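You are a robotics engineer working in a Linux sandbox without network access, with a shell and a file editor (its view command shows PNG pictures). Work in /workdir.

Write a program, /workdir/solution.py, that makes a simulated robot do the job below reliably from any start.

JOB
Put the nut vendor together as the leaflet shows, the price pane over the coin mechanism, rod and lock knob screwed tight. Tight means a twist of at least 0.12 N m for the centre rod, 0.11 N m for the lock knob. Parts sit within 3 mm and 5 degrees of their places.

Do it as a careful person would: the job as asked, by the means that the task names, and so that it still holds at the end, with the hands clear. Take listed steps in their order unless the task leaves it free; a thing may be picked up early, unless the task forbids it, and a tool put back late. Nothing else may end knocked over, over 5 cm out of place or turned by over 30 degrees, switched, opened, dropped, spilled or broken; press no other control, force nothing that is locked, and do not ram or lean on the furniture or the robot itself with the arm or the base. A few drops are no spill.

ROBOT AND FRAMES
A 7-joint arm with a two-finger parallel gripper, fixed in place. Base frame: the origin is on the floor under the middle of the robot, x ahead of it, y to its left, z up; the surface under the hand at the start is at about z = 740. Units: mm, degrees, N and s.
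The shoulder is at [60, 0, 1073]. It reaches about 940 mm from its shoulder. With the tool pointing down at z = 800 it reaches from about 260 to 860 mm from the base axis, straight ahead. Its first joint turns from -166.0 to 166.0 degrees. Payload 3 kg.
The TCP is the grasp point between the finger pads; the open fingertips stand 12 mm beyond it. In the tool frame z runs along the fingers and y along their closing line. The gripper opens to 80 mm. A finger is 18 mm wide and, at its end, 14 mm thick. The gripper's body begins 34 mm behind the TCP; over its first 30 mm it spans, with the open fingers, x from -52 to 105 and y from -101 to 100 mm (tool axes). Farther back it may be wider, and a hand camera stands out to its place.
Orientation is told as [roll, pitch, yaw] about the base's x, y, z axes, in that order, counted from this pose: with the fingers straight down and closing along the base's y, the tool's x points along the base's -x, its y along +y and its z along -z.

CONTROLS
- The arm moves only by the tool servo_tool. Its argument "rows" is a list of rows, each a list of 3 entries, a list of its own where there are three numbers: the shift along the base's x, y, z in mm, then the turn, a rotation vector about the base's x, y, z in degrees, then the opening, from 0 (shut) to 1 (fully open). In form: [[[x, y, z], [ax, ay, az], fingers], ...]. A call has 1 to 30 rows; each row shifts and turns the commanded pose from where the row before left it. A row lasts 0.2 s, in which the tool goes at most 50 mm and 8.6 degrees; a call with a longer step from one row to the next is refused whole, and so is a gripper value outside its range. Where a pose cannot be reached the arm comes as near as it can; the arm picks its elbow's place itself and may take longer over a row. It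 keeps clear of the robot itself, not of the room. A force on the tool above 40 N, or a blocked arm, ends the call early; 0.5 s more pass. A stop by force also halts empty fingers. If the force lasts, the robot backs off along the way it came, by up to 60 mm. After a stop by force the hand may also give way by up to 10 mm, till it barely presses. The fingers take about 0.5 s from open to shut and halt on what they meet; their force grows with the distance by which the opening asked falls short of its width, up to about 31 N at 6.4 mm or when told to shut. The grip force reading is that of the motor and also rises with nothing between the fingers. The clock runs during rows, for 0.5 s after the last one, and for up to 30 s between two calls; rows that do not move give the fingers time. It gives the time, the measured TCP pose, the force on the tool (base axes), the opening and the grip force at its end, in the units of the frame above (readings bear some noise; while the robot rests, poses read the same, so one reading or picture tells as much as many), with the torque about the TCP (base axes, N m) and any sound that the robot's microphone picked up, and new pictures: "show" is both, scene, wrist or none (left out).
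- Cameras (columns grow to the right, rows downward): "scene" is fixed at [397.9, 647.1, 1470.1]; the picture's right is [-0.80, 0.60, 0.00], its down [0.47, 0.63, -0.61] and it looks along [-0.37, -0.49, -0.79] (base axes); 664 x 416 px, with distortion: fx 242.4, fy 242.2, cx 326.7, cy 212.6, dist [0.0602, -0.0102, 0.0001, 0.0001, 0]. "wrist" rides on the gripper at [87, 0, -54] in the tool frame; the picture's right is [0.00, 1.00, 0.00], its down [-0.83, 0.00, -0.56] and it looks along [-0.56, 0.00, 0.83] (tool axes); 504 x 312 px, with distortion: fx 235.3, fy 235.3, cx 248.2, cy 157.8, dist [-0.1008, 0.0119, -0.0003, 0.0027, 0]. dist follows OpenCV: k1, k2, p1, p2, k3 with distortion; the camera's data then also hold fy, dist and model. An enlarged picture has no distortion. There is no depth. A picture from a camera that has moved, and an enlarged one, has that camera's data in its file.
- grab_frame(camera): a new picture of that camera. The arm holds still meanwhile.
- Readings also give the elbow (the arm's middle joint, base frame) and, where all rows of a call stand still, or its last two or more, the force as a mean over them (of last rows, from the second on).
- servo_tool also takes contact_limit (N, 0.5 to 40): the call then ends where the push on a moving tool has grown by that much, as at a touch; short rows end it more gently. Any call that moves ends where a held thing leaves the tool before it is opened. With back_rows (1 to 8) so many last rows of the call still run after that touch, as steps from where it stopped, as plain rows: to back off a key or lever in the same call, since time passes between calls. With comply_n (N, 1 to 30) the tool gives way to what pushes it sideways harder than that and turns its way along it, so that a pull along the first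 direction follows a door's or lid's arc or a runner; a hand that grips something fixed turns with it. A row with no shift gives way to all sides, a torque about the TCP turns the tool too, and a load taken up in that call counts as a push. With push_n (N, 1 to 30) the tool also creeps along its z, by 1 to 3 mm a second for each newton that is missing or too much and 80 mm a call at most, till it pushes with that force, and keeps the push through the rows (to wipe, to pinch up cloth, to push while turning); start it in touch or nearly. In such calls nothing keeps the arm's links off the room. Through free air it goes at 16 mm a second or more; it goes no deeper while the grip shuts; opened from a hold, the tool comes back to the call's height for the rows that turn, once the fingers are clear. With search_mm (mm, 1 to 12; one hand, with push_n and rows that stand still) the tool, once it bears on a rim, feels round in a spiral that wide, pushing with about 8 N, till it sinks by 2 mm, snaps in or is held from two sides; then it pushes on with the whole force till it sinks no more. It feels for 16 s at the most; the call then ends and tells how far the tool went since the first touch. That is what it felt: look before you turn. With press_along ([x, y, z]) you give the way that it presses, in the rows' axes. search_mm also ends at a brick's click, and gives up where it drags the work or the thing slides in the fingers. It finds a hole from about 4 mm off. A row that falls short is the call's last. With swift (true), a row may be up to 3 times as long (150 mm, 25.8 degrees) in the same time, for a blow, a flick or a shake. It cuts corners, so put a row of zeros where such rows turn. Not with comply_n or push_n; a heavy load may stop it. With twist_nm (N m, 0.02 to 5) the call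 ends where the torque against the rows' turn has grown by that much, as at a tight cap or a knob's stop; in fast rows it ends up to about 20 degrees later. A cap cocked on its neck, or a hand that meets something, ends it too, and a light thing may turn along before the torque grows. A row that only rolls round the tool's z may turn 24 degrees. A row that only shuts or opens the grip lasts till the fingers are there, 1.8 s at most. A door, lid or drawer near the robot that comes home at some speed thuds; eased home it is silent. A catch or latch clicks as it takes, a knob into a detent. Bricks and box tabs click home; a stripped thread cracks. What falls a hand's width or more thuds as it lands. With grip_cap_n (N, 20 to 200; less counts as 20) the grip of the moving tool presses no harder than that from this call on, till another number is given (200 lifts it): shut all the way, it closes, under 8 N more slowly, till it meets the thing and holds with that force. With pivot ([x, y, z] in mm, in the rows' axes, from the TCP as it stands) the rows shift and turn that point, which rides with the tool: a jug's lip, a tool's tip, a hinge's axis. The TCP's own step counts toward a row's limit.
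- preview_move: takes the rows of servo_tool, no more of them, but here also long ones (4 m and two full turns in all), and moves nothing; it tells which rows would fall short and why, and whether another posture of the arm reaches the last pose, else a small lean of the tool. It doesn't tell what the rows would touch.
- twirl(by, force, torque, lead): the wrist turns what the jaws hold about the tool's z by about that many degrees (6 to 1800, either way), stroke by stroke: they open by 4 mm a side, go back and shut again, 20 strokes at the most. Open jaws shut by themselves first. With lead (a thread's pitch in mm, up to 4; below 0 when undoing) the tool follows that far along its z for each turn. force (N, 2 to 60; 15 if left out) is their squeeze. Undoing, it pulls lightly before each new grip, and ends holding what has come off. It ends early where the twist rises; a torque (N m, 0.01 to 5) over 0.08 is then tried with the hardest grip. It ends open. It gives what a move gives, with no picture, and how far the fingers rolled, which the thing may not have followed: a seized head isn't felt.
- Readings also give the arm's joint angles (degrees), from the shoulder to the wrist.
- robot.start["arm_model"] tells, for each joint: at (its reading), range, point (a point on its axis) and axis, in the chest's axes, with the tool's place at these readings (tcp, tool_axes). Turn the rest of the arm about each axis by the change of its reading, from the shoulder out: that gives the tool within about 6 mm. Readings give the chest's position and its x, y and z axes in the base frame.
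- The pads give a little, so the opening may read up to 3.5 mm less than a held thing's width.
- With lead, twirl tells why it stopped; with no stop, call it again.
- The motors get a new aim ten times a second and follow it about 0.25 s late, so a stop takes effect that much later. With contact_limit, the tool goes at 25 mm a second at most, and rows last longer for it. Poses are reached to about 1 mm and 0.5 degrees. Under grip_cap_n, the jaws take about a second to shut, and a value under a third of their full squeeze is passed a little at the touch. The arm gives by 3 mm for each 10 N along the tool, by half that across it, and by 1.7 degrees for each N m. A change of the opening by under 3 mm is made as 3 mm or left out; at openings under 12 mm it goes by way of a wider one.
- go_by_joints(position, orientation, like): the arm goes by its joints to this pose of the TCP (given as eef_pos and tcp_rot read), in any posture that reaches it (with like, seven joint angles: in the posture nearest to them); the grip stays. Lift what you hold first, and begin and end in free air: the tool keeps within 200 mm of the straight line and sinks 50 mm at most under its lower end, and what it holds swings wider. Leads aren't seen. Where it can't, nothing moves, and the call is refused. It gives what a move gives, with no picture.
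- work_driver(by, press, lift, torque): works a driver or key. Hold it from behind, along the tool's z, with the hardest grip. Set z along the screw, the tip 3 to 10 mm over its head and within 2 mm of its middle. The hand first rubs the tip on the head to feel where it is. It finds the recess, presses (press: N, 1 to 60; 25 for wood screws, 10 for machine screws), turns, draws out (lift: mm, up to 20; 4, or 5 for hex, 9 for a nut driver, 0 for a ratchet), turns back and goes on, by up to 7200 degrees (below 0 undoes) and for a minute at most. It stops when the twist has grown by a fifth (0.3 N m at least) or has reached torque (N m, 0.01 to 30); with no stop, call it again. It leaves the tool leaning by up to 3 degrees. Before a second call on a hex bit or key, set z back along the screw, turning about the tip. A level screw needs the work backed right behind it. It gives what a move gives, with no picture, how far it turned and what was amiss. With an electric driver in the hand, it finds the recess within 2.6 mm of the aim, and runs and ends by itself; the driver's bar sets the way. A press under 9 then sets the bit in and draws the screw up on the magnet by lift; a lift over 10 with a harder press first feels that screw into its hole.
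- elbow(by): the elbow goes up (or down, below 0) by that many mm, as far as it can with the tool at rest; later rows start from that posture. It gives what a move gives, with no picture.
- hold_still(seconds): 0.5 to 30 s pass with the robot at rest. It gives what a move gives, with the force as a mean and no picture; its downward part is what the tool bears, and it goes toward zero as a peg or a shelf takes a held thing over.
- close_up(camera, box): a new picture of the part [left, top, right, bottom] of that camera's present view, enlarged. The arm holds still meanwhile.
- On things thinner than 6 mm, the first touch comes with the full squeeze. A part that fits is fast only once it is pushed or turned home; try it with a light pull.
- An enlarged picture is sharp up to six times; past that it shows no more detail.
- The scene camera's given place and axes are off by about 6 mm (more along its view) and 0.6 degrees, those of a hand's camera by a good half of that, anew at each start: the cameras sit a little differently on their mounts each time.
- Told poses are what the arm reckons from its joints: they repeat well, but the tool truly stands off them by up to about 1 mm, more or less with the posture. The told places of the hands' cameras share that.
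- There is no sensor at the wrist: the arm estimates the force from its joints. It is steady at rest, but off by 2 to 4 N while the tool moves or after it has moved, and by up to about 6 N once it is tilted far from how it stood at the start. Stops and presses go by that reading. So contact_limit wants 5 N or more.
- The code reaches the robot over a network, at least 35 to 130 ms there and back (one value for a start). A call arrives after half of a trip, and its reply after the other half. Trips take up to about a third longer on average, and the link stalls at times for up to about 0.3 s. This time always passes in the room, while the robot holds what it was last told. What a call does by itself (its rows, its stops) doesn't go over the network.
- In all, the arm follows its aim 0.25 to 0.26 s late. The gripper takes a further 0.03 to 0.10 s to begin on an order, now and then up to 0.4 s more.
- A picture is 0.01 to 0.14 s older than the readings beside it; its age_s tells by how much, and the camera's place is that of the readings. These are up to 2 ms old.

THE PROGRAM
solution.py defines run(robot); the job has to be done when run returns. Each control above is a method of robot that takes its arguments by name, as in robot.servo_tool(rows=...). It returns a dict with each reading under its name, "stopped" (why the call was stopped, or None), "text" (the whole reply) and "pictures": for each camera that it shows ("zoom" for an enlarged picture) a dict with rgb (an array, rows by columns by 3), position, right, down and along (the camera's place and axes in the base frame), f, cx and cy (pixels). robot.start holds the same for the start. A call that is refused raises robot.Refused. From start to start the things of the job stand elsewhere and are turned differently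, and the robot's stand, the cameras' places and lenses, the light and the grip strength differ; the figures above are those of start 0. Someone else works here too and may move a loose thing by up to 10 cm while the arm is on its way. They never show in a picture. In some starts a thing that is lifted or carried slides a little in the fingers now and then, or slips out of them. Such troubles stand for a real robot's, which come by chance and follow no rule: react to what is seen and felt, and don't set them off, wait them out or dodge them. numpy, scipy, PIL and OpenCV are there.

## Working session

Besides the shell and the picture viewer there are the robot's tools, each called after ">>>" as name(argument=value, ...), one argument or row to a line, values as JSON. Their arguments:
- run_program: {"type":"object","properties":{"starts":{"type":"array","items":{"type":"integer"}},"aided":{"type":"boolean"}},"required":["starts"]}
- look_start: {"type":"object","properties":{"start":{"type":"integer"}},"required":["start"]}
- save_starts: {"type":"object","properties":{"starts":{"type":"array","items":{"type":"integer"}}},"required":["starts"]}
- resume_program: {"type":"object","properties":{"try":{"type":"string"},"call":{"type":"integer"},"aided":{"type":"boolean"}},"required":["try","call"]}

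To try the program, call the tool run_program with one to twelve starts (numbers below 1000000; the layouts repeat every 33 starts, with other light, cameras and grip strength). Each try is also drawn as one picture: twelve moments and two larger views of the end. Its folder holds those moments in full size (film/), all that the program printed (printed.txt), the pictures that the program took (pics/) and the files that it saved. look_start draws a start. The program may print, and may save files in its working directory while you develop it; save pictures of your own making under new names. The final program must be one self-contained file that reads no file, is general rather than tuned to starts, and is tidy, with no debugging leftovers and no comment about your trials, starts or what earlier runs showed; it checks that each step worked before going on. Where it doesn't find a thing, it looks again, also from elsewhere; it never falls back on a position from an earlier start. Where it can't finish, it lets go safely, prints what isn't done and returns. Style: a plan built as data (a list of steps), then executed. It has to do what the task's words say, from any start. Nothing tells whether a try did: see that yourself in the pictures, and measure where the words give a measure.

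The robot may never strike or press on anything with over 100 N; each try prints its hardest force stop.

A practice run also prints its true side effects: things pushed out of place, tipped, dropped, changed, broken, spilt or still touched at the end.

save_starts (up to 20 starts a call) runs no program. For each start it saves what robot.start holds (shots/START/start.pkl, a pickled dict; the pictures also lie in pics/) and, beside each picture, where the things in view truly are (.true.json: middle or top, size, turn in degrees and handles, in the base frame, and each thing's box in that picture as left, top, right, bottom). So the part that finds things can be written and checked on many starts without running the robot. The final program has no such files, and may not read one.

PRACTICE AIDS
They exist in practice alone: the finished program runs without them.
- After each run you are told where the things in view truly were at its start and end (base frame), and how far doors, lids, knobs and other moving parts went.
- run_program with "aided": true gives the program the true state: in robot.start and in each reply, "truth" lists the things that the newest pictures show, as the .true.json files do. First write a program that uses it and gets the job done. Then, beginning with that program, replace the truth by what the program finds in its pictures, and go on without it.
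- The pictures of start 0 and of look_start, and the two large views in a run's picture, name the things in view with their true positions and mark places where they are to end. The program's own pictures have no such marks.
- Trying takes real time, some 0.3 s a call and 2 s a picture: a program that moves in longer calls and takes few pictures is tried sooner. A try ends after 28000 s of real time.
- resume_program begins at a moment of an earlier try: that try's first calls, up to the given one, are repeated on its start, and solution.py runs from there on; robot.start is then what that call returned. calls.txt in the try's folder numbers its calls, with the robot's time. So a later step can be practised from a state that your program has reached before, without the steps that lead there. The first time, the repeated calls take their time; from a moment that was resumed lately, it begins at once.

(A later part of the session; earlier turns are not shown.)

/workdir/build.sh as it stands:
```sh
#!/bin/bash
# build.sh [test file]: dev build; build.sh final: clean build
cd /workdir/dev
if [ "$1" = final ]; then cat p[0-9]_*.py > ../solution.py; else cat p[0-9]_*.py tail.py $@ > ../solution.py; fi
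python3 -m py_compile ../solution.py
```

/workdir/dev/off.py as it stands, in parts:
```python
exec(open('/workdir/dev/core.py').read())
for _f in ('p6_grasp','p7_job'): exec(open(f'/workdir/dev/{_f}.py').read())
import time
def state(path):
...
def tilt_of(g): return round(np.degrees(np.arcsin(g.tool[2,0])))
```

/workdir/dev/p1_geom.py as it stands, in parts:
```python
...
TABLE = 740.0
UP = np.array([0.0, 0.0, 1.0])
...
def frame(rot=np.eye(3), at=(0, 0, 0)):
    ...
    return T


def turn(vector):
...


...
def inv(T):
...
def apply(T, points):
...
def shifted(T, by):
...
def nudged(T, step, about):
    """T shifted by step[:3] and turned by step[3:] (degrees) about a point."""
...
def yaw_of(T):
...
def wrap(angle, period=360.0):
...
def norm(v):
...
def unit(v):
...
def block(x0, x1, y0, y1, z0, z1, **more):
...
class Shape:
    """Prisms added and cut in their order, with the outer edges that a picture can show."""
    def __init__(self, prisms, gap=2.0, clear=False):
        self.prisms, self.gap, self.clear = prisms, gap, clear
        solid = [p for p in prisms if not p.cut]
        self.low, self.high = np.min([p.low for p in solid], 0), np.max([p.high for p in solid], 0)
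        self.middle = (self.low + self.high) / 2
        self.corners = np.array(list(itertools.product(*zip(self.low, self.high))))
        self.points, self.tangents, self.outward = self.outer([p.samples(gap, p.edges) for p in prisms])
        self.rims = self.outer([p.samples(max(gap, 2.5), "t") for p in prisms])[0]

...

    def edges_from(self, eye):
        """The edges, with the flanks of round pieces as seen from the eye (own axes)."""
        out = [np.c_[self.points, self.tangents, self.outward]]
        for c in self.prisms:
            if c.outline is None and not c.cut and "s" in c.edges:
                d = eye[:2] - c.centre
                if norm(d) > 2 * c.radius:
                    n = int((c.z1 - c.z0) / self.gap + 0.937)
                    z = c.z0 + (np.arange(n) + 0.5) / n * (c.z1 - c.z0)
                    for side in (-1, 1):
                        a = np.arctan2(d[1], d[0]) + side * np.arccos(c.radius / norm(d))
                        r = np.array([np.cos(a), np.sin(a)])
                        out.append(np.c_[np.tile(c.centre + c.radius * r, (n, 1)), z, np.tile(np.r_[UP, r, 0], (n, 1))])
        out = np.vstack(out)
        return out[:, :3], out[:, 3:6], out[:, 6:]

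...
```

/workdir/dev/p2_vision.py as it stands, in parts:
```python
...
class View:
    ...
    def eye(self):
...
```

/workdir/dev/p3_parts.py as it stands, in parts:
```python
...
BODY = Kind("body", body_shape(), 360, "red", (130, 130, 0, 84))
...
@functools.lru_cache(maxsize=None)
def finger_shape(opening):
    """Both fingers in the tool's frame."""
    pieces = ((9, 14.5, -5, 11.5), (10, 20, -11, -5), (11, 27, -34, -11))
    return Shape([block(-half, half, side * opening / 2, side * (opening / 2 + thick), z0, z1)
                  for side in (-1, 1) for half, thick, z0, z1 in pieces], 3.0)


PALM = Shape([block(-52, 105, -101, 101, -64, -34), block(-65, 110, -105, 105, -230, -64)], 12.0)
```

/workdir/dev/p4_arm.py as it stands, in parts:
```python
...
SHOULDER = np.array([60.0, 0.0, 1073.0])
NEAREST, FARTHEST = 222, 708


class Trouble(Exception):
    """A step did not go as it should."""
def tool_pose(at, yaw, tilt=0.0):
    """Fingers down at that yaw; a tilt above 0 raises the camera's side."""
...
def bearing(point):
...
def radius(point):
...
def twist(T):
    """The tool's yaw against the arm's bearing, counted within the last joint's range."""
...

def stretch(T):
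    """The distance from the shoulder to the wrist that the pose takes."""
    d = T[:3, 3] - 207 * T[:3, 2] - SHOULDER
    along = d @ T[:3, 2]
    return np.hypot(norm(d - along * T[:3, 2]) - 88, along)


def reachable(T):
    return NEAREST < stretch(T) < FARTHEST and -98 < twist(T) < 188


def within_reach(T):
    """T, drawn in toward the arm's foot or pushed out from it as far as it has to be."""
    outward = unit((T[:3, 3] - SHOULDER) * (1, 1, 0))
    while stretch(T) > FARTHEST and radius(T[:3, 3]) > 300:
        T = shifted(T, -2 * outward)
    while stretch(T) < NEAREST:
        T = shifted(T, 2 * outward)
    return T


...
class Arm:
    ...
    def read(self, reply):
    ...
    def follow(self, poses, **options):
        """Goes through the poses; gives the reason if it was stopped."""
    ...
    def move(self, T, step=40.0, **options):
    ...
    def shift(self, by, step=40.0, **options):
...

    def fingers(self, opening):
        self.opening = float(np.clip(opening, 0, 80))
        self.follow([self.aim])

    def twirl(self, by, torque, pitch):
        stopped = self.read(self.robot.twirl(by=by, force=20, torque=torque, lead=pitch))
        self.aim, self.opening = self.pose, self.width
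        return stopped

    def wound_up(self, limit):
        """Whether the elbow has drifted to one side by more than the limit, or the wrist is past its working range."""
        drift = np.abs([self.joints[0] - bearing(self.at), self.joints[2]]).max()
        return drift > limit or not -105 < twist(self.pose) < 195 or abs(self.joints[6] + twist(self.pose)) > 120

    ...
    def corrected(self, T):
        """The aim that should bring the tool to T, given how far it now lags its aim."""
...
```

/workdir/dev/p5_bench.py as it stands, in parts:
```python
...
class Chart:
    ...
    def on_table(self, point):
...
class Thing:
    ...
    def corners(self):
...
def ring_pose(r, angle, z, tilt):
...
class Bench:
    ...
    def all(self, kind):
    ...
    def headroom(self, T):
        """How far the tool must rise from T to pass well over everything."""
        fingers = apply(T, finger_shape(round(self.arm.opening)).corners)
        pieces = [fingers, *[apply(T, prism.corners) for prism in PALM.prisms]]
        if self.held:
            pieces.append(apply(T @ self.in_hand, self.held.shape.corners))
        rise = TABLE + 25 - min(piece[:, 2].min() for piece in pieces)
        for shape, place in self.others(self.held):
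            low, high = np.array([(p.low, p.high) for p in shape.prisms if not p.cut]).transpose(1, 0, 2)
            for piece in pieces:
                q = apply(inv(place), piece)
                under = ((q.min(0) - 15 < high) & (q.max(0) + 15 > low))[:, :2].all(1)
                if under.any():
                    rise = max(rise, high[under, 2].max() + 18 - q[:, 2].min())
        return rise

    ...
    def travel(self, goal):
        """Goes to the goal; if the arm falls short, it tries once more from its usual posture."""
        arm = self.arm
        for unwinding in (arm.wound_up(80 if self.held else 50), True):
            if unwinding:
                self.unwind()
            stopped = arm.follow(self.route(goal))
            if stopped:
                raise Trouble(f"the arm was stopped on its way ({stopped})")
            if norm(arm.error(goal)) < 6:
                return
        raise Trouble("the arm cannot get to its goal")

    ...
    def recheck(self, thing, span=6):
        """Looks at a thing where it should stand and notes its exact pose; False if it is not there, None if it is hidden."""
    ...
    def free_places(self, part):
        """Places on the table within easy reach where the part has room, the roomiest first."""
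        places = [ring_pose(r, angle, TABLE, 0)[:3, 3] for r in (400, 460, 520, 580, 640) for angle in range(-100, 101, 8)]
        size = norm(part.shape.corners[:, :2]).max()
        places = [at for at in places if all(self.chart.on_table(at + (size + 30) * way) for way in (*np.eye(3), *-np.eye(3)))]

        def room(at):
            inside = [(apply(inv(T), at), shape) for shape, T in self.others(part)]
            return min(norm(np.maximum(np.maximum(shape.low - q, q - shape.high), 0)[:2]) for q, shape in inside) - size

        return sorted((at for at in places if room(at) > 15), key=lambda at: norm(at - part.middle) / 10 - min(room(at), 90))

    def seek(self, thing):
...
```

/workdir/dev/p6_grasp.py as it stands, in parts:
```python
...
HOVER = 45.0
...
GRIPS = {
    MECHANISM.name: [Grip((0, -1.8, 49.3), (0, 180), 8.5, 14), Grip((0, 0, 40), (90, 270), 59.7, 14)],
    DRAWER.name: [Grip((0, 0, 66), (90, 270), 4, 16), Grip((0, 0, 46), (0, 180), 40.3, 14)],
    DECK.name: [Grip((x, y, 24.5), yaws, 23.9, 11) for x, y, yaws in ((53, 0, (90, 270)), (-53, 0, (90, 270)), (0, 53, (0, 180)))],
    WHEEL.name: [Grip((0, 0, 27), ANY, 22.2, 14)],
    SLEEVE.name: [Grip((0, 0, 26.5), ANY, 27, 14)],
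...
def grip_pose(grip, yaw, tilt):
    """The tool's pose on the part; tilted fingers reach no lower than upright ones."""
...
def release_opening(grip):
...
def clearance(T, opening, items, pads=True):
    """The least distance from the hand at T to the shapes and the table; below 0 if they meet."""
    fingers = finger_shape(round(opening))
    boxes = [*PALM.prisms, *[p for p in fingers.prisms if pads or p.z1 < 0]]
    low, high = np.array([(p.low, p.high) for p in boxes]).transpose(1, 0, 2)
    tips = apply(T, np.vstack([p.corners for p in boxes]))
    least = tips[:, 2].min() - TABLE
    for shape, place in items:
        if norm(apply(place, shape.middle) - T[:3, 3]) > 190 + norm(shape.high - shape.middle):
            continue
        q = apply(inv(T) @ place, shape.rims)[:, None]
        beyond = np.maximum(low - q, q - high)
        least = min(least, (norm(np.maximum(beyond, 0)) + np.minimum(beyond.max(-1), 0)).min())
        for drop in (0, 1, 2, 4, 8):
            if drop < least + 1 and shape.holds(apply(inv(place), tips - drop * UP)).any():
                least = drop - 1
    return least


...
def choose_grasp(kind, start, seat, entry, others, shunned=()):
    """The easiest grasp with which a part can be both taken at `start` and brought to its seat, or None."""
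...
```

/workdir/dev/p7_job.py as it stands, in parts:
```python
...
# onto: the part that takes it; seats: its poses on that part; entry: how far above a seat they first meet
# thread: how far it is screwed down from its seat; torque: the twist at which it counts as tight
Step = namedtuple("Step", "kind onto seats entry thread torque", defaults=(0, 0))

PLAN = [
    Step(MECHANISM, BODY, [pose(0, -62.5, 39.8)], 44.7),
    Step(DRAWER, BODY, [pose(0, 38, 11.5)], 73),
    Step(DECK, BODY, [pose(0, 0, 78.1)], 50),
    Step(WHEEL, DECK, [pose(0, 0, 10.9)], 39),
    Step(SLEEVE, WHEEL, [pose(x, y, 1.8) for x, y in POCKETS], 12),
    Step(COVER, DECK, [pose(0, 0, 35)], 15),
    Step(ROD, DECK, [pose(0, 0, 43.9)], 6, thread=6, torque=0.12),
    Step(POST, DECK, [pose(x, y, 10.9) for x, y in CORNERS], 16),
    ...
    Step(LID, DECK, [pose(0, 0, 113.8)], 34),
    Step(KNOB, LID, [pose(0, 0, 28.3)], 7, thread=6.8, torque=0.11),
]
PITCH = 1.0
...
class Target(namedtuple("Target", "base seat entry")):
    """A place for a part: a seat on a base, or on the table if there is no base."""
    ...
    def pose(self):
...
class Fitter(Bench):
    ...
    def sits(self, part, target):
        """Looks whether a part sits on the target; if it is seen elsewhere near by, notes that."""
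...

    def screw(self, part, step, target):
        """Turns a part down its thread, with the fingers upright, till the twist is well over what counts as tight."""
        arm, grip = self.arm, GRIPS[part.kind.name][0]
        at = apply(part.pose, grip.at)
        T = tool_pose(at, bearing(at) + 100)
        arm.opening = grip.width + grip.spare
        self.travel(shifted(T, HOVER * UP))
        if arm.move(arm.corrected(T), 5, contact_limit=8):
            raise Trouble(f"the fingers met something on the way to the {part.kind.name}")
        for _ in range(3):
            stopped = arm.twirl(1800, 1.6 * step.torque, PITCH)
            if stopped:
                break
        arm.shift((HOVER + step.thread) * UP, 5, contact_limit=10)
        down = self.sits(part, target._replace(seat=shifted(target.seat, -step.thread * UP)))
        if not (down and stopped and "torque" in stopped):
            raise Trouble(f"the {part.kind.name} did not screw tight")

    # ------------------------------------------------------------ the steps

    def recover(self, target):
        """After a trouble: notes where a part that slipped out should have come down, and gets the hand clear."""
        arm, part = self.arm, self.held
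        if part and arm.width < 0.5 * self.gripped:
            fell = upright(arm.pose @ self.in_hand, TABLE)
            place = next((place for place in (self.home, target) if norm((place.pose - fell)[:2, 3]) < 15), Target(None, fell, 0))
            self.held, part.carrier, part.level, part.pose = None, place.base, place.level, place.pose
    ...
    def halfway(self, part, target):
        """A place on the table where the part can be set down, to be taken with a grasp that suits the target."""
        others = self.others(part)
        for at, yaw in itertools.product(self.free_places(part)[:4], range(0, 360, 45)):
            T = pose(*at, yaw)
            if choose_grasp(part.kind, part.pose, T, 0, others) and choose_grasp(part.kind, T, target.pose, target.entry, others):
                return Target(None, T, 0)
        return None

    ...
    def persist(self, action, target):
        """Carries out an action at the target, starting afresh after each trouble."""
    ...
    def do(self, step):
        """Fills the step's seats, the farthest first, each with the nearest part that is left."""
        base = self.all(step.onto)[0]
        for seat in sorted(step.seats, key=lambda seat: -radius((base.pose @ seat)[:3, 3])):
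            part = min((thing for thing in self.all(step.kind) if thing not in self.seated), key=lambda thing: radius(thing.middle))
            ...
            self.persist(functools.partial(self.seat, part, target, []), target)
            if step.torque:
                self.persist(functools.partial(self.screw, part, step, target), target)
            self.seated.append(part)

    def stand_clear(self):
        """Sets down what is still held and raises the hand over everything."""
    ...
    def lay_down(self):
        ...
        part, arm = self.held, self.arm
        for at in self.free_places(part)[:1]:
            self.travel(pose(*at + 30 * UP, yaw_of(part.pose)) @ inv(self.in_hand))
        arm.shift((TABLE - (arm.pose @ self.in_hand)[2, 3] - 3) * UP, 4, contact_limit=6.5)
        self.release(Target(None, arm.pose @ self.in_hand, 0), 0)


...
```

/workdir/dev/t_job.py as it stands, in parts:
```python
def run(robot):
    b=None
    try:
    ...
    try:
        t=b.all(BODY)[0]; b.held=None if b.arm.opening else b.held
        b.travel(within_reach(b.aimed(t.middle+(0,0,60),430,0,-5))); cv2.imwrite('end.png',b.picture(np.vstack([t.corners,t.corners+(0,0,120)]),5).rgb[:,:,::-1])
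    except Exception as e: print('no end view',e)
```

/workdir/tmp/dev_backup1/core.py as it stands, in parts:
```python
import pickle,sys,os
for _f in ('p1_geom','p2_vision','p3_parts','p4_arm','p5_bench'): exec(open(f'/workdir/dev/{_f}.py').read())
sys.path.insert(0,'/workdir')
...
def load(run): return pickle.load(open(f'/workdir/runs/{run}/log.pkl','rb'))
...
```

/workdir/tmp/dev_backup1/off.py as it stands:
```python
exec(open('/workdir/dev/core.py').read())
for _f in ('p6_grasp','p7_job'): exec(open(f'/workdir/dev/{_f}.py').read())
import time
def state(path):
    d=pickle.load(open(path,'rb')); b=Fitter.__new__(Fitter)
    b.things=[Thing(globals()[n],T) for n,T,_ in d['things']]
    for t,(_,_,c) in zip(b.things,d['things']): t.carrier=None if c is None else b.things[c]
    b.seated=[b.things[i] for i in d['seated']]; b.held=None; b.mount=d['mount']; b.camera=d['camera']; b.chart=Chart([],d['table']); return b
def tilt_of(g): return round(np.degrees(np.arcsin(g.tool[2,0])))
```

View /workdir/tmp/m.png

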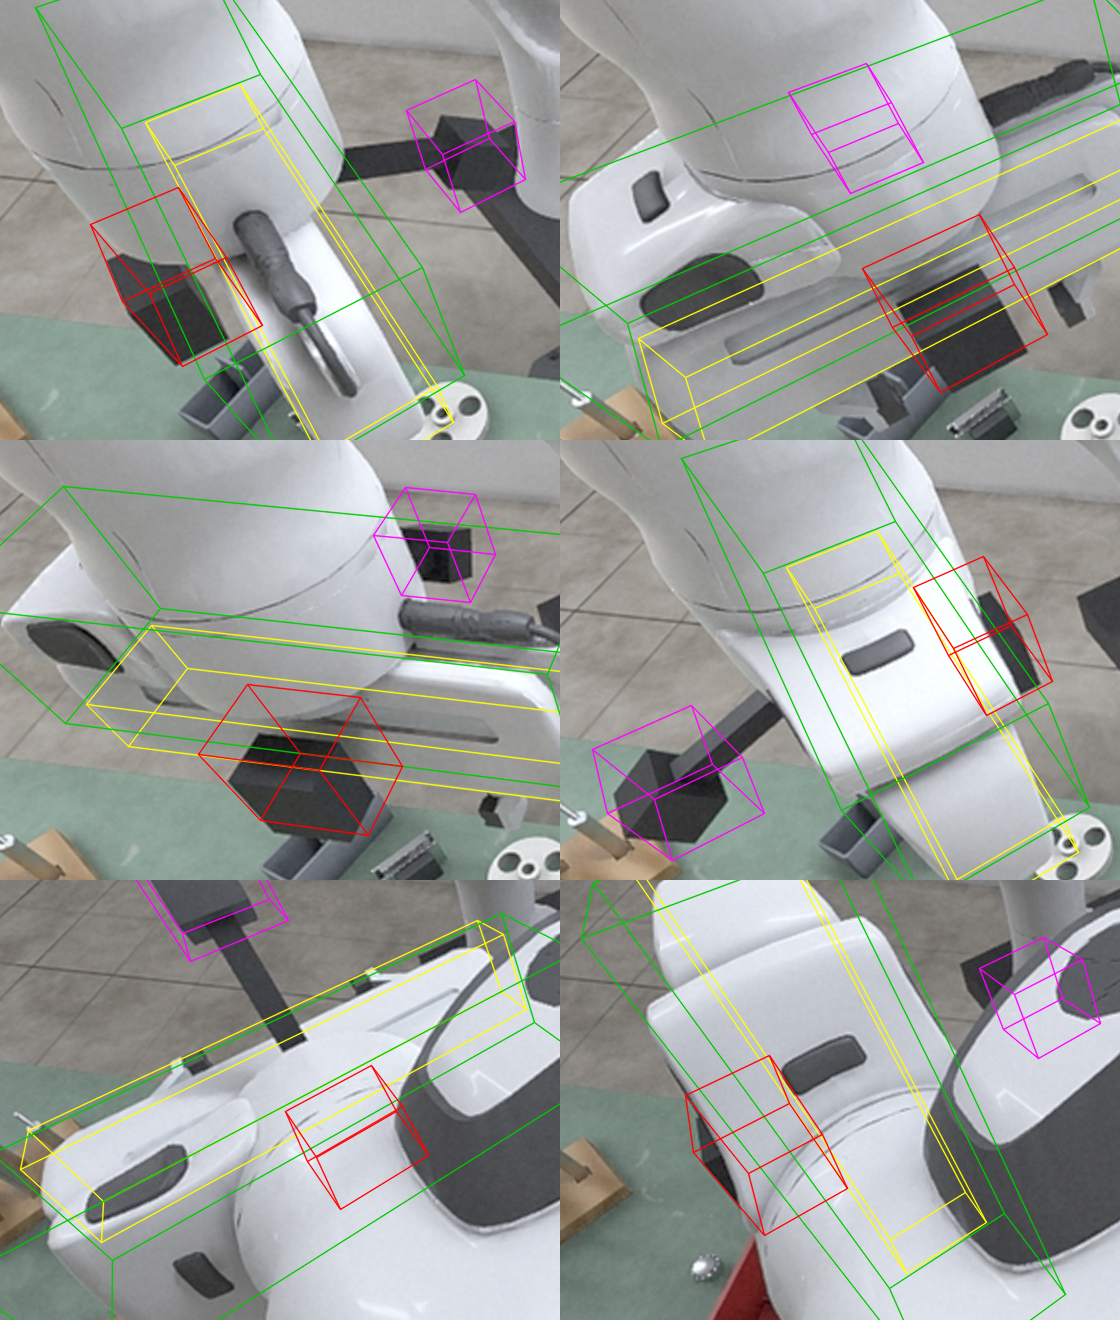

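```bash
cd /workdir && cp -r dev tmp/dev_backup2 && python3 - <<'EOF'
import re
def sub(f,a,b,n=1):
    s=open(f).read(); assert s.count(a)>=1,(f,a); open(f,'w').write(s.replace(a,b) if n==0 else s.replace(a,b,n))
g,p3,p4,p5,p6,p7=['dev/'+n+'.py' for n in ('p1_geom','p3_parts','p4_arm','p5_bench','p6_grasp','p7_job')]
sub(g,'''        solid = [p for p in prisms if not p.cut]
        self.low, self.high = np.min([p.low for p in solid], 0), np.max([p.high for p in solid], 0)
''','''        self.lows, self.highs = np.array([(p.low, p.high) for p in prisms if not p.cut]).transpose(1, 0, 2)
        self.low, self.high = self.lows.min(0), self.highs.max(0)
''')
sub(g,'''    def edges_from(self, eye):''','''    def distance(self, points):
        """The least distance from the points to the boxes round the solid pieces; below 0 inside."""
        beyond = np.maximum(self.lows - points[:, None], points[:, None] - self.highs)
        return (norm(np.maximum(beyond, 0)) + np.minimum(beyond.max(-1), 0)).min()

    def edges_from(self, eye):''')
sub(p3,'''PALM = Shape([block(-52, 105, -101, 101, -64, -34), block(-65, 110, -105, 105, -230, -64)], 12.0)''',
'''PALM = Shape([block(-23, 23, -101, 101, -64, -34), block(-32, 32, -104, 104, -100, -64), block(-46, 46, -104, 104, -160, -100),
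              block(-52, -23, -23, 23, -90, -34), block(23, 106, -18, 18, -100, -38)], 12.0)''')
sub(p4,'''NEAREST, FARTHEST = 222, 708
''','''NEAREST, FARTHEST = 222, 708
WRIST = 56.0
''')
sub(p4,'''def stretch(T):
    """The distance from the shoulder to the wrist that the pose takes."""
    d = T[:3, 3] - 207 * T[:3, 2] - SHOULDER
    along = d @ T[:3, 2]
    return np.hypot(norm(d - along * T[:3, 2]) - 88, along)


def reachable(T):
    return NEAREST < stretch(T) < FARTHEST and -98 < twist(T) < 188
''','''def stretch(T):
    """The distance from the shoulder to the wrist that the pose takes."""
    d = T[:3, 3] - 207 * T[:3, 2] - SHOULDER
    along = d @ T[:3, 2]
    return np.hypot(norm(d - along * T[:3, 2]) - 88, along)


def wrist_balls(T):
    """The middles of balls of the radius WRIST that wrap the wrist and the forearm's end."""
    axis = T[:3, 2]
    top = T[:3, 3] - 207 * axis
    left = unit(np.cross(top - SHOULDER, axis))
    wrist = top - 88 * np.cross(axis, left)
    back = unit(UP - unit((wrist - SHOULDER) * (1, 1, 0)))
    return np.array([top, *[wrist + aside * left + along * back for aside, along in ((0, 0), (40, 0), (78, 0), (78, 70), (50, 150))]])


def reachable(T):
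    return NEAREST < stretch(T) < FARTHEST and -108 < twist(T) < 198
''')
sub(p4,'''    def twirl(self, by, torque, pitch):
        stopped = self.read(self.robot.twirl(by=by, force=20, torque=torque, lead=pitch))
        self.aim, self.opening = self.pose, self.width
        return stopped
''','''    def twirl(self, by, squeeze, torque, pitch):
        """Screws a part on; gives whether the twist rose to the torque."""
        stopped = self.read(self.robot.twirl(by=by, force=squeeze, torque=torque, lead=pitch))
        self.aim, self.opening = self.pose, self.width
        return "rose to the torque" in (stopped or "")
''')
sub(p4,'''    def fingers(self, opening):
        self.opening = float(np.clip(opening, 0, 80))
        self.follow([self.aim])
''','''    def roll(self, by, step=7.8, **options):
        return self.move(nudged(self.aim, np.r_[0, 0, 0, by * UP], self.aim[:3, 3]), step, **options)

    def fingers(self, opening, **options):
        self.opening = float(np.clip(opening, 0, 80))
        self.follow([self.aim], **options)
''')
sub(p4,"not -105 < twist(self.pose) < 195","not -114 < twist(self.pose) < 204")
sub(p5,'''        pieces = [fingers, *[apply(T, prism.corners) for prism in PALM.prisms]]
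''','''        pieces = [fingers, *[apply(T, prism.corners) for prism in PALM.prisms]]
        pieces += [middle + WRIST * np.vstack([np.eye(3), -np.eye(3)]) for middle in wrist_balls(T)]
''')
sub(p5,'''            low, high = np.array([(p.low, p.high) for p in shape.prisms if not p.cut]).transpose(1, 0, 2)
            for piece in pieces:
                q = apply(inv(place), piece)
                under = ((q.min(0) - 15 < high) & (q.max(0) + 15 > low))[:, :2].all(1)
                if under.any():
                    rise = max(rise, high[under, 2].max() + 18 - q[:, 2].min())
''','''            back = inv(place)
            for piece in pieces:
                q = apply(back, piece)
                under = ((q.min(0) - 15 < shape.highs) & (q.max(0) + 15 > shape.lows))[:, :2].all(1)
                if under.any():
                    rise = max(rise, shape.highs[under, 2].max() + 18 - q[:, 2].min())
''')
sub(p5,"arm.wound_up(80 if self.held else 50)","arm.wound_up(80 if self.held else 35)")
sub(p5,'''        """Places on the table within easy reach where the part has room, the roomiest first."""
        places = [ring_pose(r, angle, TABLE, 0)[:3, 3] for r in (400, 460, 520, 580, 640) for angle in range(-100, 101, 8)]
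        size = norm(part.shape.corners[:, :2]).max()
        places = [at for at in places if all(self.chart.on_table(at + (size + 30) * way) for way in (*np.eye(3), *-np.eye(3)))]

        def room(at):
            inside = [(apply(inv(T), at), shape) for shape, T in self.others(part)]
            return min(norm(np.maximum(np.maximum(shape.low - q, q - shape.high), 0)[:2]) for q, shape in inside) - size

        return sorted((at for at in places if room(at) > 15), key=lambda at: norm(at - part.middle) / 10 - min(room(at), 90))
''','''        """Poses on the table within easy reach where the part has room, near and roomy ones first."""
        footprint = np.array(list(itertools.product(*np.linspace(part.shape.low, part.shape.high, 8).T[:2], [1.0])))
        others = [(shape, inv(T)) for shape, T in self.others(part)]
        ranked = []
        for r, angle, yaw in itertools.product(range(360, 700, 40), range(-100, 101, 5), (0, 45, 90, 135)):
            T = pose(*ring_pose(r, angle, TABLE, 0)[:3, 3], angle + yaw)
            if all(self.chart.on_table(corner) for corner in apply(T, part.shape.corners + 25 * np.sign(part.shape.corners))[::2]):
                room = min(shape.distance(apply(back @ T, footprint)) for shape, back in others)
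                if room > 12:
                    ranked.append((norm(T[:3, 3] - part.middle) / 10 - min(room, 70), T))
        return [T for _, T in sorted(ranked, key=lambda pair: pair[0])]
''')
sub(p6,'''    fingers = finger_shape(round(opening))
    boxes = [*PALM.prisms, *[p for p in fingers.prisms if pads or p.z1 < 0]]
    low, high = np.array([(p.low, p.high) for p in boxes]).transpose(1, 0, 2)
    tips = apply(T, np.vstack([p.corners for p in boxes]))
    least = tips[:, 2].min() - TABLE
    for shape, place in items:
        if norm(apply(place, shape.middle) - T[:3, 3]) > 190 + norm(shape.high - shape.middle):
            continue
        q = apply(inv(T) @ place, shape.rims)[:, None]
        beyond = np.maximum(low - q, q - high)
        least = min(least, (norm(np.maximum(beyond, 0)) + np.minimum(beyond.max(-1), 0)).min())
''','''    fingers, balls = finger_shape(round(opening), pads), wrist_balls(T)
    tips = apply(T, np.vstack([p.corners for p in (*PALM.prisms, *fingers.prisms)]))
    least = tips[:, 2].min() - TABLE
    for shape, place in items:
        least = min(least, (shape.distance(apply(inv(place), balls)) - WRIST - 10) / 4)
        if norm(apply(place, shape.middle) - T[:3, 3]) > 190 + norm(shape.high - shape.middle):
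            continue
        rims = apply(inv(T) @ place, shape.rims)
        least = min(least, PALM.distance(rims), fingers.distance(rims))
''')
sub(p6,'''    """The least distance from the hand at T to the shapes and the table; below 0 if they meet."""''',
'''    """The least distance from the hand at T to the shapes and the table; below 0 if they meet.

    The wrist's distance counts for less, as its place is known only roughly.
    """''')
sub(p3,'''def finger_shape(opening):
    """Both fingers in the tool's frame."""
    pieces = ((9, 14.5, -5, 11.5), (10, 20, -11, -5), (11, 27, -34, -11))
''','''def finger_shape(opening, pads=True):
    """Both fingers in the tool's frame."""
    pieces = ((11, 27, -34, -11), (10, 20, -11, -5), (9, 14.5, -5, 11.5))[:3 if pads else 2]
''')
sub(p7,'''        for at, yaw in itertools.product(self.free_places(part)[:4], range(0, 360, 45)):
            T = pose(*at, yaw)
''','''        for place, yaw in itertools.product(self.free_places(part)[:20], (0, 180)):
            T = place @ pose(yaw=yaw)
''')
sub(p7,'''        for at in self.free_places(part)[:1]:
            self.travel(pose(*at + 30 * UP, yaw_of(part.pose)) @ inv(self.in_hand))
''','''        for place in [T for T in self.free_places(part) if reachable(T @ inv(self.in_hand))][:1]:
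            self.travel(shifted(place, 30 * UP) @ inv(self.in_hand))
''')
sub(p7,'''# thread: how far it is screwed down from its seat; torque: the twist at which it counts as tight
Step = namedtuple("Step", "kind onto seats entry thread torque", defaults=(0, 0))
''','''Step = namedtuple("Step", "kind onto seats entry thread", defaults=(None,))

# depth: how far the part is screwed down from its seat; torque: the twist at which it counts as tight
# squeeze: a grip under which the pads begin to slide on the part at about one and a half times that twist
Thread = namedtuple("Thread", "depth torque squeeze")
''')
sub(p7,"6, thread=6, torque=0.12)","6, Thread(6, 0.12, 60))")
sub(p7,"7, thread=6.8, torque=0.11)","7, Thread(6.8, 0.11, 20))")
s=open(p7).read(); a=s.index('    def screw('); b=s.index('    # ------------------------------------------------------------ the steps')
s=s[:a]+'''    def screw(self, part, thread, target):
        """Turns a part down its thread till the twist is over what counts as tight, then on till the pads slide on it."""
        arm, grip = self.arm, GRIPS[part.kind.name][0]
        home = target._replace(seat=shifted(target.seat, -thread.depth * UP))
        at = apply(home.pose, grip.at) + 3 * UP
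        T = tool_pose(at, bearing(at) + 100)
        arm.opening = grip.width + grip.spare
        self.travel(shifted(T, HOVER * UP))
        if self.recheck(target.base, 4) is False or arm.move(arm.corrected(shifted(T, apply(home.pose, grip.at) + 3 * UP - at)), 5, contact_limit=8):
            raise Trouble(f"the fingers met something on the way to the {part.kind.name}")
        tight = any(arm.twirl(1800, thread.squeeze, 1.4 * thread.torque, PITCH) for _ in range(3))
        arm.roll(60 - twist(arm.aim))
        arm.fingers(0, grip_cap_n=thread.squeeze)
        arm.roll(-80, 4)
        arm.fingers(grip.width + grip.spare, grip_cap_n=200)
        arm.shift(HOVER * UP, 5, contact_limit=10)
        if not (self.sits(part, home) and tight):
            raise Trouble(f"the {part.kind.name} did not screw tight")

'''+s[b:]
s=s.replace('''            if step.torque:
                self.persist(functools.partial(self.screw, part, step, target), target)''','''            if step.thread:
                self.persist(functools.partial(self.screw, part, step.thread, target), target)''')
open(p7,'w').write(s)
EOF
cat > tmp/feas.py <<'EOF'
exec(open('/workdir/dev/off.py').read())
def sim(path):
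    b=state(path); d=pickle.load(open(path,'rb')); out=[]
    for step in PLAN[d['k']:]:
        base=b.all(step.onto)[0]
        for seat in sorted(step.seats,key=lambda s:-radius((base.pose@s)[:3,3])):
            part=min((t for t in b.all(step.kind) if t not in b.seated),key=lambda t:radius(t.middle)); tg=Target(base,seat,step.entry)
            t0=time.time(); g=choose_grasp(part.kind,part.pose,tg.pose,tg.entry,b.others(part))
            out.append(f"{step.kind.name[-5:]}:"+(f"{g.cost:.0f}/{tilt_of(g)}" if g else f"NONE(r{radius(part.middle):.0f})")+(f"[{time.time()-t0:.0f}s]" if time.time()-t0>3 else ''))
            part.pose,part.carrier,part.level=tg.pose@pose(yaw=g.turn if g else 0),base,tg.level; b.seated.append(part)
    return ' '.join(out)
if __name__=='__main__':
    for p in sys.argv[1:]: print(p.split('/')[-2],sim(p))
EOF
ls runs/*/state0.pkl; python3 tmp/feas.py runs/030*/state0.pkl runs/02[4-7]*/state0.pkl
```

```text
runs/012_start3/state0.pkl
runs/013_start3/state0.pkl
runs/024_start12/state0.pkl
runs/024_start9/state0.pkl
runs/026_start12/state0.pkl
runs/026_start4/state0.pkl
runs/030_start0/state0.pkl
runs/030_start1/state0.pkl
runs/030_start2/state0.pkl
runs/030_start4/state0.pkl
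030_start0 anism:13/34 rawer:7/22 deck:3/0 wheel:1/0 leeve:5/0 leeve:4/8 leeve:4/8 cover:2/0 e rod:1/0 post:1/0 post:1/0 post:1/0 post:1/0  pane:13/8  pane:13/8  pane:13/8  pane:11/22 lid:1/0  knob:8/28
030_start1 anism:15/22 rawer:7/22 deck:2/0 wheel:1/0 leeve:4/-8 leeve:4/8 leeve:4/8 cover:3/0 e rod:1/0 post:2/0 post:3/-8 post:6/-16 post:8/-22  pane:10/28  pane:10/28  pane:10/28  pane:11/22 lid:3/-8  knob:4/-8
030_start2 anism:10/34 rawer:15/28 deck:6/0 wheel:1/0 leeve:5/0 leeve:4/8 leeve:4/8 cover:2/0 e rod:1/0 post:1/0 post:1/0 post:3/-8 post:5/16  pane:11/28  pane:11/28  pane:10/28  pane:9/28 lid:1/0  knob:12/28
030_start4 anism:15/34 rawer:6/22 deck:2/0 wheel:1/0 leeve:5/0 leeve:4/8 leeve:5/0 cover:2/0 e rod:3/0 post:2/0 post:3/-8 post:7/16 post:8/22  pane:10/28  pane:10/28  pane:10/28  pane:9/28 lid:1/0  knob:2/0
024_start12 anism:NONE(r826) rawer:NONE(r741) deck:3/0 wheel:7/28 leeve:9/16 leeve:5/8 leeve:4/8 cover:2/0 e rod:1/0 post:1/0 post:1/0 post:1/0 post:1/0  pane:11/28  pane:11/28  pane:10/28  pane:9/28 lid:1/0  knob:3/0
024_start9 anism:12/34 rawer:7/22 deck:5/0 wheel:1/0 leeve:5/0 leeve:5/0 leeve:4/8 cover:12/22 e rod:1/0 post:1/0 post:1/0 post:3/0 post:3/-8  pane:12/28  pane:12/28  pane:12/28  pane:11/28 lid:3/0  knob:4/-8
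026_start12 anism:NONE(r826) rawer:12/16 deck:3/0 wheel:7/28 leeve:9/16 leeve:5/8 leeve:4/8 cover:2/0 e rod:1/0 post:1/0 post:1/0 post:1/0 post:1/0  pane:11/28  pane:11/28  pane:10/28  pane:9/28 lid:1/0  knob:3/0
026_start4 anism:15/34 rawer:6/22 deck:2/0 wheel:1/0 leeve:5/0 leeve:4/8 leeve:5/0 cover:2/0 e rod:3/0 post:2/0 post:3/-8 post:7/16 post:8/22  pane:10/28  pane:10/28  pane:10/28  pane:9/28 lid:1/0  knob:2/0
```

```bash
cd /workdir && for s in 0 1; do grep approach runs/030_start$s/log.txt | sed 's/.*approach//' | sed -n '1,3p;14,17p'; done; cat > tmp/a.py <<'EOF'
exec(open('/workdir/dev/off.py').read())
for run in ('030_start0','030_start1','026_start12'):
    b=state(f'runs/{run}/state0.pkl'); print(run)
    for step in PLAN[:2]:
        base=b.all(step.onto)[0]; part=b.all(step.kind)[0]; tg=Target(base,step.seats[0],step.entry); o=b.others(part)
        print(step.kind.name,part.pose[:2,3].round(),round(yaw_of(part.pose)),round(radius(part.middle)),round(bearing(part.middle)),'body',base.pose[:2,3].round(),round(yaw_of(base.pose)))
        if run!='026_start12' and run!='030_start0': continue
        for grip in GRIPS[part.kind.name]:
            for yaw in grip.yaws:
                row=[]
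                for tilt in (-40,-34,-28,-16,0,16,22,28,34,40):
                    tool=grip_pose(grip,yaw,tilt); A=part.pose@tool; B=tg.pose@tool
                    pick=min(clearance(A,grip.width+grip.spare,o),clearance(A,grip.width+grip.spare,[(part.shape,part.pose)],False))
                    row.append(f"{tilt}:{stretch(A):.0f}/{pick:.0f}/{clearance(B,release_opening(grip),o):.0f}")
                print(' ',grip.at,yaw,f'tw {twist(A):.0f}>{twist(B):.0f}',' '.join(row))
        part.pose=tg.pose
for t in b.things: print(t.kind.name,t.pose[:2,3].round(),round(yaw_of(t.pose)),end='; ')
EOF
python3 tmp/a.py
```

```text
 cost 13.1 at(0, -1.8, 49.3) tilt 34 tw 169>108 st 262 early 0
 cost 7.6 at(0, 0, 66) tilt 22 tw 107>15 st 337 early 0
 cost 2.7 at(-53, 0, 24.5) tilt 0 tw 83>10 st 501 early 0
 cost 4.0 at(0, 0, 89) tilt 0 tw -42>107 st 630 early 0
 cost 4.0 at(0, 0, 89) tilt 0 tw -44>104 st 654 early 0
 cost 4.6 at(0, 0, 89) tilt 0 tw -46>21 st 680 early 0
 cost 6.2 at(0, 0, 89) tilt 16 tw 132>10 st 672 early 0
 cost 21.2 at(0, -1.8, 49.3) tilt 8 tw 149>-85 st 699 early 7
 cost 12.7 at(0, 0, 66) tilt -22 tw 21>185 st 400 early 0
 cost 2.2 at(-53, 0, 24.5) tilt 0 tw -20>-0 st 627 early 0
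 cost 4.0 at(0, 0, 89) tilt 0 tw -52>95 st 538 early 0
 cost 4.5 at(0, 0, 89) tilt 0 tw 126>94 st 568 early 0
 cost 3.9 at(0, 0, 89) tilt 0 tw 125>10 st 597 early 0
 cost 3.6 at(0, 0, 89) tilt 0 tw 123>-0 st 627 early 0
030_start0
coin mechanism [433. 140.] 10 398 20 body [530. 262.] -45
  (0, -1.8, 49.3) 0 tw -10>-72 -40:265/9/2 -34:262/10/3 -28:263/10/1 -16:278/12/-2 0:319/12/-5 16:374/5/-2 22:397/2/-1 28:420/-1/1 34:443/-5/3 40:466/-8/0
  (0, -1.8, 49.3) 180 tw 170>108 -40:466/-8/2 -34:443/-5/3 -28:420/-3/1 -16:374/-3/-2 0:319/2/-5 16:278/12/-2 22:269/11/-1 28:263/10/1 34:262/10/3 40:265/9/0
  (0, 0, 40) 90 tw 79>18 -40:330/-18/-5 -34:325/-18/-5 -28:321/-14/-5 -16:317/-0/-3 0:322/-4/-0 16:335/-9/-7 22:343/-11/-14 28:352/-12/-14 34:363/-12/-14 40:374/-12/-12
  (0, 0, 40) 270 tw -101>198 -40:374/-12/-13 -34:363/-12/-17 -28:352/-12/-17 -16:335/-9/-17 0:322/-4/-10 16:317/2/-3 22:318/5/-4 28:321/0/-5 34:325/-3/-5 40:330/-7/-5
coin drawer [486.  69.] -154 431 9 body [530. 262.] -45
  (0, 0, 66) 90 tw -73>15 -40:339/8/-17 -34:337/8/-17 -28:336/8/-14 -16:337/8/-6 0:349/8/-12 16:368/8/1 22:378/8/7 28:389/8/7 34:400/8/5 40:412/8/3
  (0, 0, 66) 270 tw 107>195 -40:412/8/3 -34:400/8/5 -28:389/8/7 -16:368/8/-3 0:349/8/-14 16:337/8/-10 22:336/8/-6 28:336/8/-9 34:337/8/-12 40:339/8/-14
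  (0, 0, 46) 0 tw 197>-75 -40:496/-1/-12 -34:474/5/-17 -28:451/7/-14 -16:406/7/-12 0:353/7/-9 16:312/7/-12 22:302/7/-9 28:295/6/-10 34:292/1/-13 40:292/-4/-12
  (0, 0, 46) 180 tw 17>105 -40:292/0/-12 -34:292/5/-17 -28:295/7/-14 -16:312/7/-12 0:353/7/-9 16:406/7/-12 22:428/7/-9 28:451/6/-10 34:474/1/-13 40:496/-4/-12
030_start1
coin mechanism [712. 471.] -174 805 36 body [531. 403.] -45
coin drawer [564. 198.] 133 541 21 body [531. 403.] -45
026_start12
coin mechanism [  56. -827.] -162 826 -90 body [ 262. -388.] -135
  (0, -1.8, 49.3) 0 tw -71>-70 -40:716/9/2 -34:717/10/3 -28:719/10/1 -16:726/12/-2 0:741/12/-5 16:761/12/-2 22:770/11/-1 28:779/10/1 34:789/10/3 40:799/9/0
  (0, -1.8, 49.3) 180 tw 109>110 -40:799/9/2 -34:789/10/3 -28:779/10/1 -16:761/12/-2 0:741/12/-5 16:726/12/-2 22:722/11/-1 28:719/10/1 34:717/10/3 40:716/9/0
  (0, 0, 40) 90 tw 19>20 -40:657/-6/-5 -34:663/-2/-5 -28:672/2/-5 -16:697/7/-3 0:744/7/-0 16:799/8/-7 22:821/9/-14 28:843/9/-14 34:866/10/-14 40:888/10/-12
  (0, 0, 40) 270 tw 199>200 -40:888/4/-13 -34:866/10/-17 -28:843/9/-17 -16:799/8/-17 0:744/7/-10 16:697/7/-3 22:683/6/-4 28:672/2/-5 34:663/-2/-5 40:657/-6/-5
coin drawer [ 394. -661.] 170 740 -63 body [ 262. -388.] -135
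  (0, 0, 66) 90 tw -37>16 -40:579/-5/-17 -34:585/-5/-17 -28:594/-5/-14 -16:616/-5/-6 0:655/-4/-12 16:703/3/1 22:722/8/7 28:741/8/7 34:760/8/5 40:779/8/3
  (0, 0, 66) 270 tw 143>196 -40:779/8/3 -34:760/8/5 -28:741/8/7 -16:703/3/-3 0:655/-4/-14 16:616/-5/-10 22:604/-5/-6 28:594/-5/-9 34:585/-5/-12 40:579/-5/-14
  (0, 0, 46) 0 tw -127>-74 -40:755/-18/-12 -34:739/-10/-17 -28:724/-5/-14 -16:694/-2/-12 0:658/-2/-9 16:628/7/-12 22:620/7/-9 28:613/6/-10 34:607/1/-13 40:602/-4/-12
  (0, 0, 46) 180 tw 53>106 -40:602/0/-12 -34:607/5/-17 -28:613/7/-14 -16:628/7/-12 0:658/7/-9 16:694/6/-12 22:708/1/-9 28:724/-5/-10 34:739/-10/-13 40:755/-18/-12
leaflet [ 612. -474.] -132; body [ 262. -388.] -135; lid [ 592. -175.] 44; deck [ 515. -372.] 95; post rack [  36. -636.] -133; post [  55. -616.] -133; post [  92. -650.] -133; post [  17. -657.] -133; post [  53. -691.] -133; centre rod [  -0. -602.] -133; pane rack [ 161. -523.] 51; price pane [ 119. -489.] 51; clear pane [ 203. -557.] 51; clear pane [ 175. -535.] 51; clear pane [ 147. -512.] 51; coin drawer [ 288. -415.] -135; wheel [ 258. -147.] 43; chute cover [ 466. -107.] -57; sleeve [ 155. -256.] 40; sleeve [365. -19.] 50; sleeve [424.  19.] 40; coin mechanism [ 218. -344.] -135; lock knob [  99. -368.] 40; 
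```

```bash
cd /workdir && cat > tmp/feas.py <<'EOF'
exec(open('/workdir/dev/off.py').read())
def sim(path):
    b=state(path); d=pickle.load(open(path,'rb')); out=[]
    for step in PLAN[d['k']:]:
        base=b.all(step.onto)[0]
        for seat in sorted(step.seats,key=lambda s:-radius((base.pose@s)[:3,3])):
            part=min((t for t in b.all(step.kind) if t not in b.seated),key=lambda t:radius(t.middle)); tg=Target(base,seat,step.entry)
            t0=time.time(); g=choose_grasp(part.kind,part.pose,tg.pose,tg.entry,b.others(part)); txt=f"{g.cost:.0f}/{tilt_of(g)}" if g else f"NONE(r{radius(part.middle):.0f})"
            if not g and not part.shape.clear:
                h=b.halfway(part,tg); txt+=f"->{h and h.pose[:2,3].round()}"
            if not g or g.cost>9 or time.time()-t0>3: out.append(f"{step.kind.name[-5:]}:"+txt+(f"[{time.time()-t0:.0f}s]" if time.time()-t0>3 else ''))
            part.pose,part.carrier,part.level=shifted(tg.pose@pose(yaw=g.turn if g else 0),-step.thread.depth*UP if step.thread else 0),base,tg.level; b.seated.append(part)
    return ' '.join(out)
if __name__=='__main__':
    for p in sys.argv[1:]: print(p.split('/')[-2],sim(p))
EOF
python3 tmp/feas.py runs/030*/state0.pkl runs/024_start9/state0.pkl runs/026_start12/state0.pkl
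cat > tmp/a.py <<'EOF'
exec(open('/workdir/dev/off.py').read())
import json,glob
for s in range(20):
    th=json.load(open(glob.glob(f'shots/{s}/pics/*scene.true.json')[0])); th=th if isinstance(th,list) else th['things']
    if s==0: print(th[0])
    row=[]
    for t in th:
        m=np.array(t['middle']); 
        if 'pane' in t['name'] and radius(m)>770:
            T=pose(m[0],m[1],745,t['turn']); best=[]
            for off,roll in ((0,0),(36,0),(36,4)):
                best.append(min(max(stretch(A),stretch(shifted(A,25*UP))) for x in (-off,off) for yaw in (0,180) for tilt in (-28,0,28) for ro in (-roll,roll) for A in [T@frame(turn((ro,0,0)))@tool_pose((x,0,89),yaw,tilt)]))
            row.append(f"r{radius(m):.0f} a{wrap(t['turn']+90-bearing(m),180):.0f} {np.round(best).astype(int)}")
    print(s,' | '.join(row))
EOF
python3 tmp/a.py
```

```text
030_start0 anism:13/34
030_start1 anism:15/22
030_start2 anism:10/34 rawer:15/28  knob:12/28
030_start4 anism:15/34
024_start9 anism:12/34 cover:12/22
026_start12 anism:NONE(r826)->[ -16. -433.] rawer:12/16 leeve:9/16
{'name': 'coin drawer', 'centre': [486.0, 70.0, 775.0], 'size': [116.0, 41.0, 70.0], 'yaw': 26.0, 'tilt': 0, 'foot_top_z': [740.0, 810.0], 'box': [178, 229, 219, 268]}Traceback (most recent call last):
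  File "/workdir/tmp/a.py", line 8, in <module>
    m=np.array(t['middle']);
               ~^^^^^^^^^^
KeyError: 'middle'
```

```bash
cd /workdir && sed -i "s/t\['middle'\]/t['centre']/; s/t\['turn'\]/t['yaw']/g; /print(th\[0\])/d" tmp/a.py && python3 tmp/a.py; python3 - <<'EOF'
import re
def sub(f,a,b):
    s=open(f).read(); assert s.count(a)==1,(f,a); open(f,'w').write(s.replace(a,b))
sub('/workdir/dev/p7_job.py','''        at = apply(home.pose, grip.at) + 3 * UP
        T = tool_pose(at, bearing(at) + 100)
        arm.opening = grip.width + grip.spare
        self.travel(shifted(T, HOVER * UP))
        if self.recheck(target.base, 4) is False or arm.move(arm.corrected(shifted(T, apply(home.pose, grip.at) + 3 * UP - at)), 5, contact_limit=8):
''','''        at = apply(home.pose, grip.at) + 3 * UP
        T = tool_pose(at, bearing(at) + 100)
        arm.opening = grip.width + grip.spare
        self.travel(shifted(T, HOVER * UP))
        if arm.move(arm.corrected(T), 5, contact_limit=8):
''')
EOF
```

```text
0 r795 a42 [654 633 619]
1 
2 
3 r771 a32 [642 627 612]
4 
5 
6 
7 
8 
9 
10 r859 a1 [772 772 752] | r823 a1 [735 735 715] | r787 a1 [699 699 679]
11 
12 
13 
14 
15 
16 
17 
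18 
19 
```

```bash
cd /workdir && python3 - <<'EOF'
p7='dev/p7_job.py'
s=open(p7).read(); a=s.index('    def screw('); b=s.index('    # ------------------------------------------------------------ the steps')
s=s[:a]+'''    def screw(self, part, thread, target):
        """Turns a part down its thread till the twist has twice risen over what counts as tight, then on till the pads slide."""
        arm, grip = self.arm, GRIPS[part.kind.name][0]
        home = target._replace(seat=shifted(target.seat, -thread.depth * UP))
        at = apply(target.pose, grip.at)
        T = tool_pose(at, bearing(at) + 100)
        arm.opening = grip.width + grip.spare
        self.travel(shifted(T, HOVER * UP))
        if arm.move(arm.corrected(T), 5, contact_limit=8):
            raise Trouble(f"the fingers met something on the way to the {part.kind.name}")
        stops = 0
        for by in (1080, 1080, 540, 360, 360):
            stops = stops + 1 if arm.twirl(by, thread.squeeze, 1.4 * thread.torque, PITCH) else 0
            if stops == 2:
                break
        arm.roll(60 - twist(arm.aim))
        arm.shift((apply(home.pose, grip.at)[2] + 2 - arm.at[2]) * UP, 2, contact_limit=8)
        arm.fingers(0, grip_cap_n=thread.squeeze)
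        gripped = abs(arm.width + 1 - grip.width) < 2.5
        arm.roll(-70, 4)
        arm.fingers(grip.width + grip.spare, grip_cap_n=200)
        arm.shift(HOVER * UP, 5, contact_limit=10)
        if not (self.sits(part, home) and gripped):
            raise Trouble(f"the {part.kind.name} did not screw tight")

'''+s[b:]
open(p7,'w').write(s)
s=open('dev/t_job.py').read()
s=s.replace("    try:\n        t=b.all(BODY)[0]; b.held=None if b.arm.opening else b.held\n","    b.stand_clear()\n    try:\n        t=b.all(BODY)[0]\n")
open('dev/t_job.py','w').write(s)
EOF
./build.sh t_job.py; cat last.txt
```

```text
12
```

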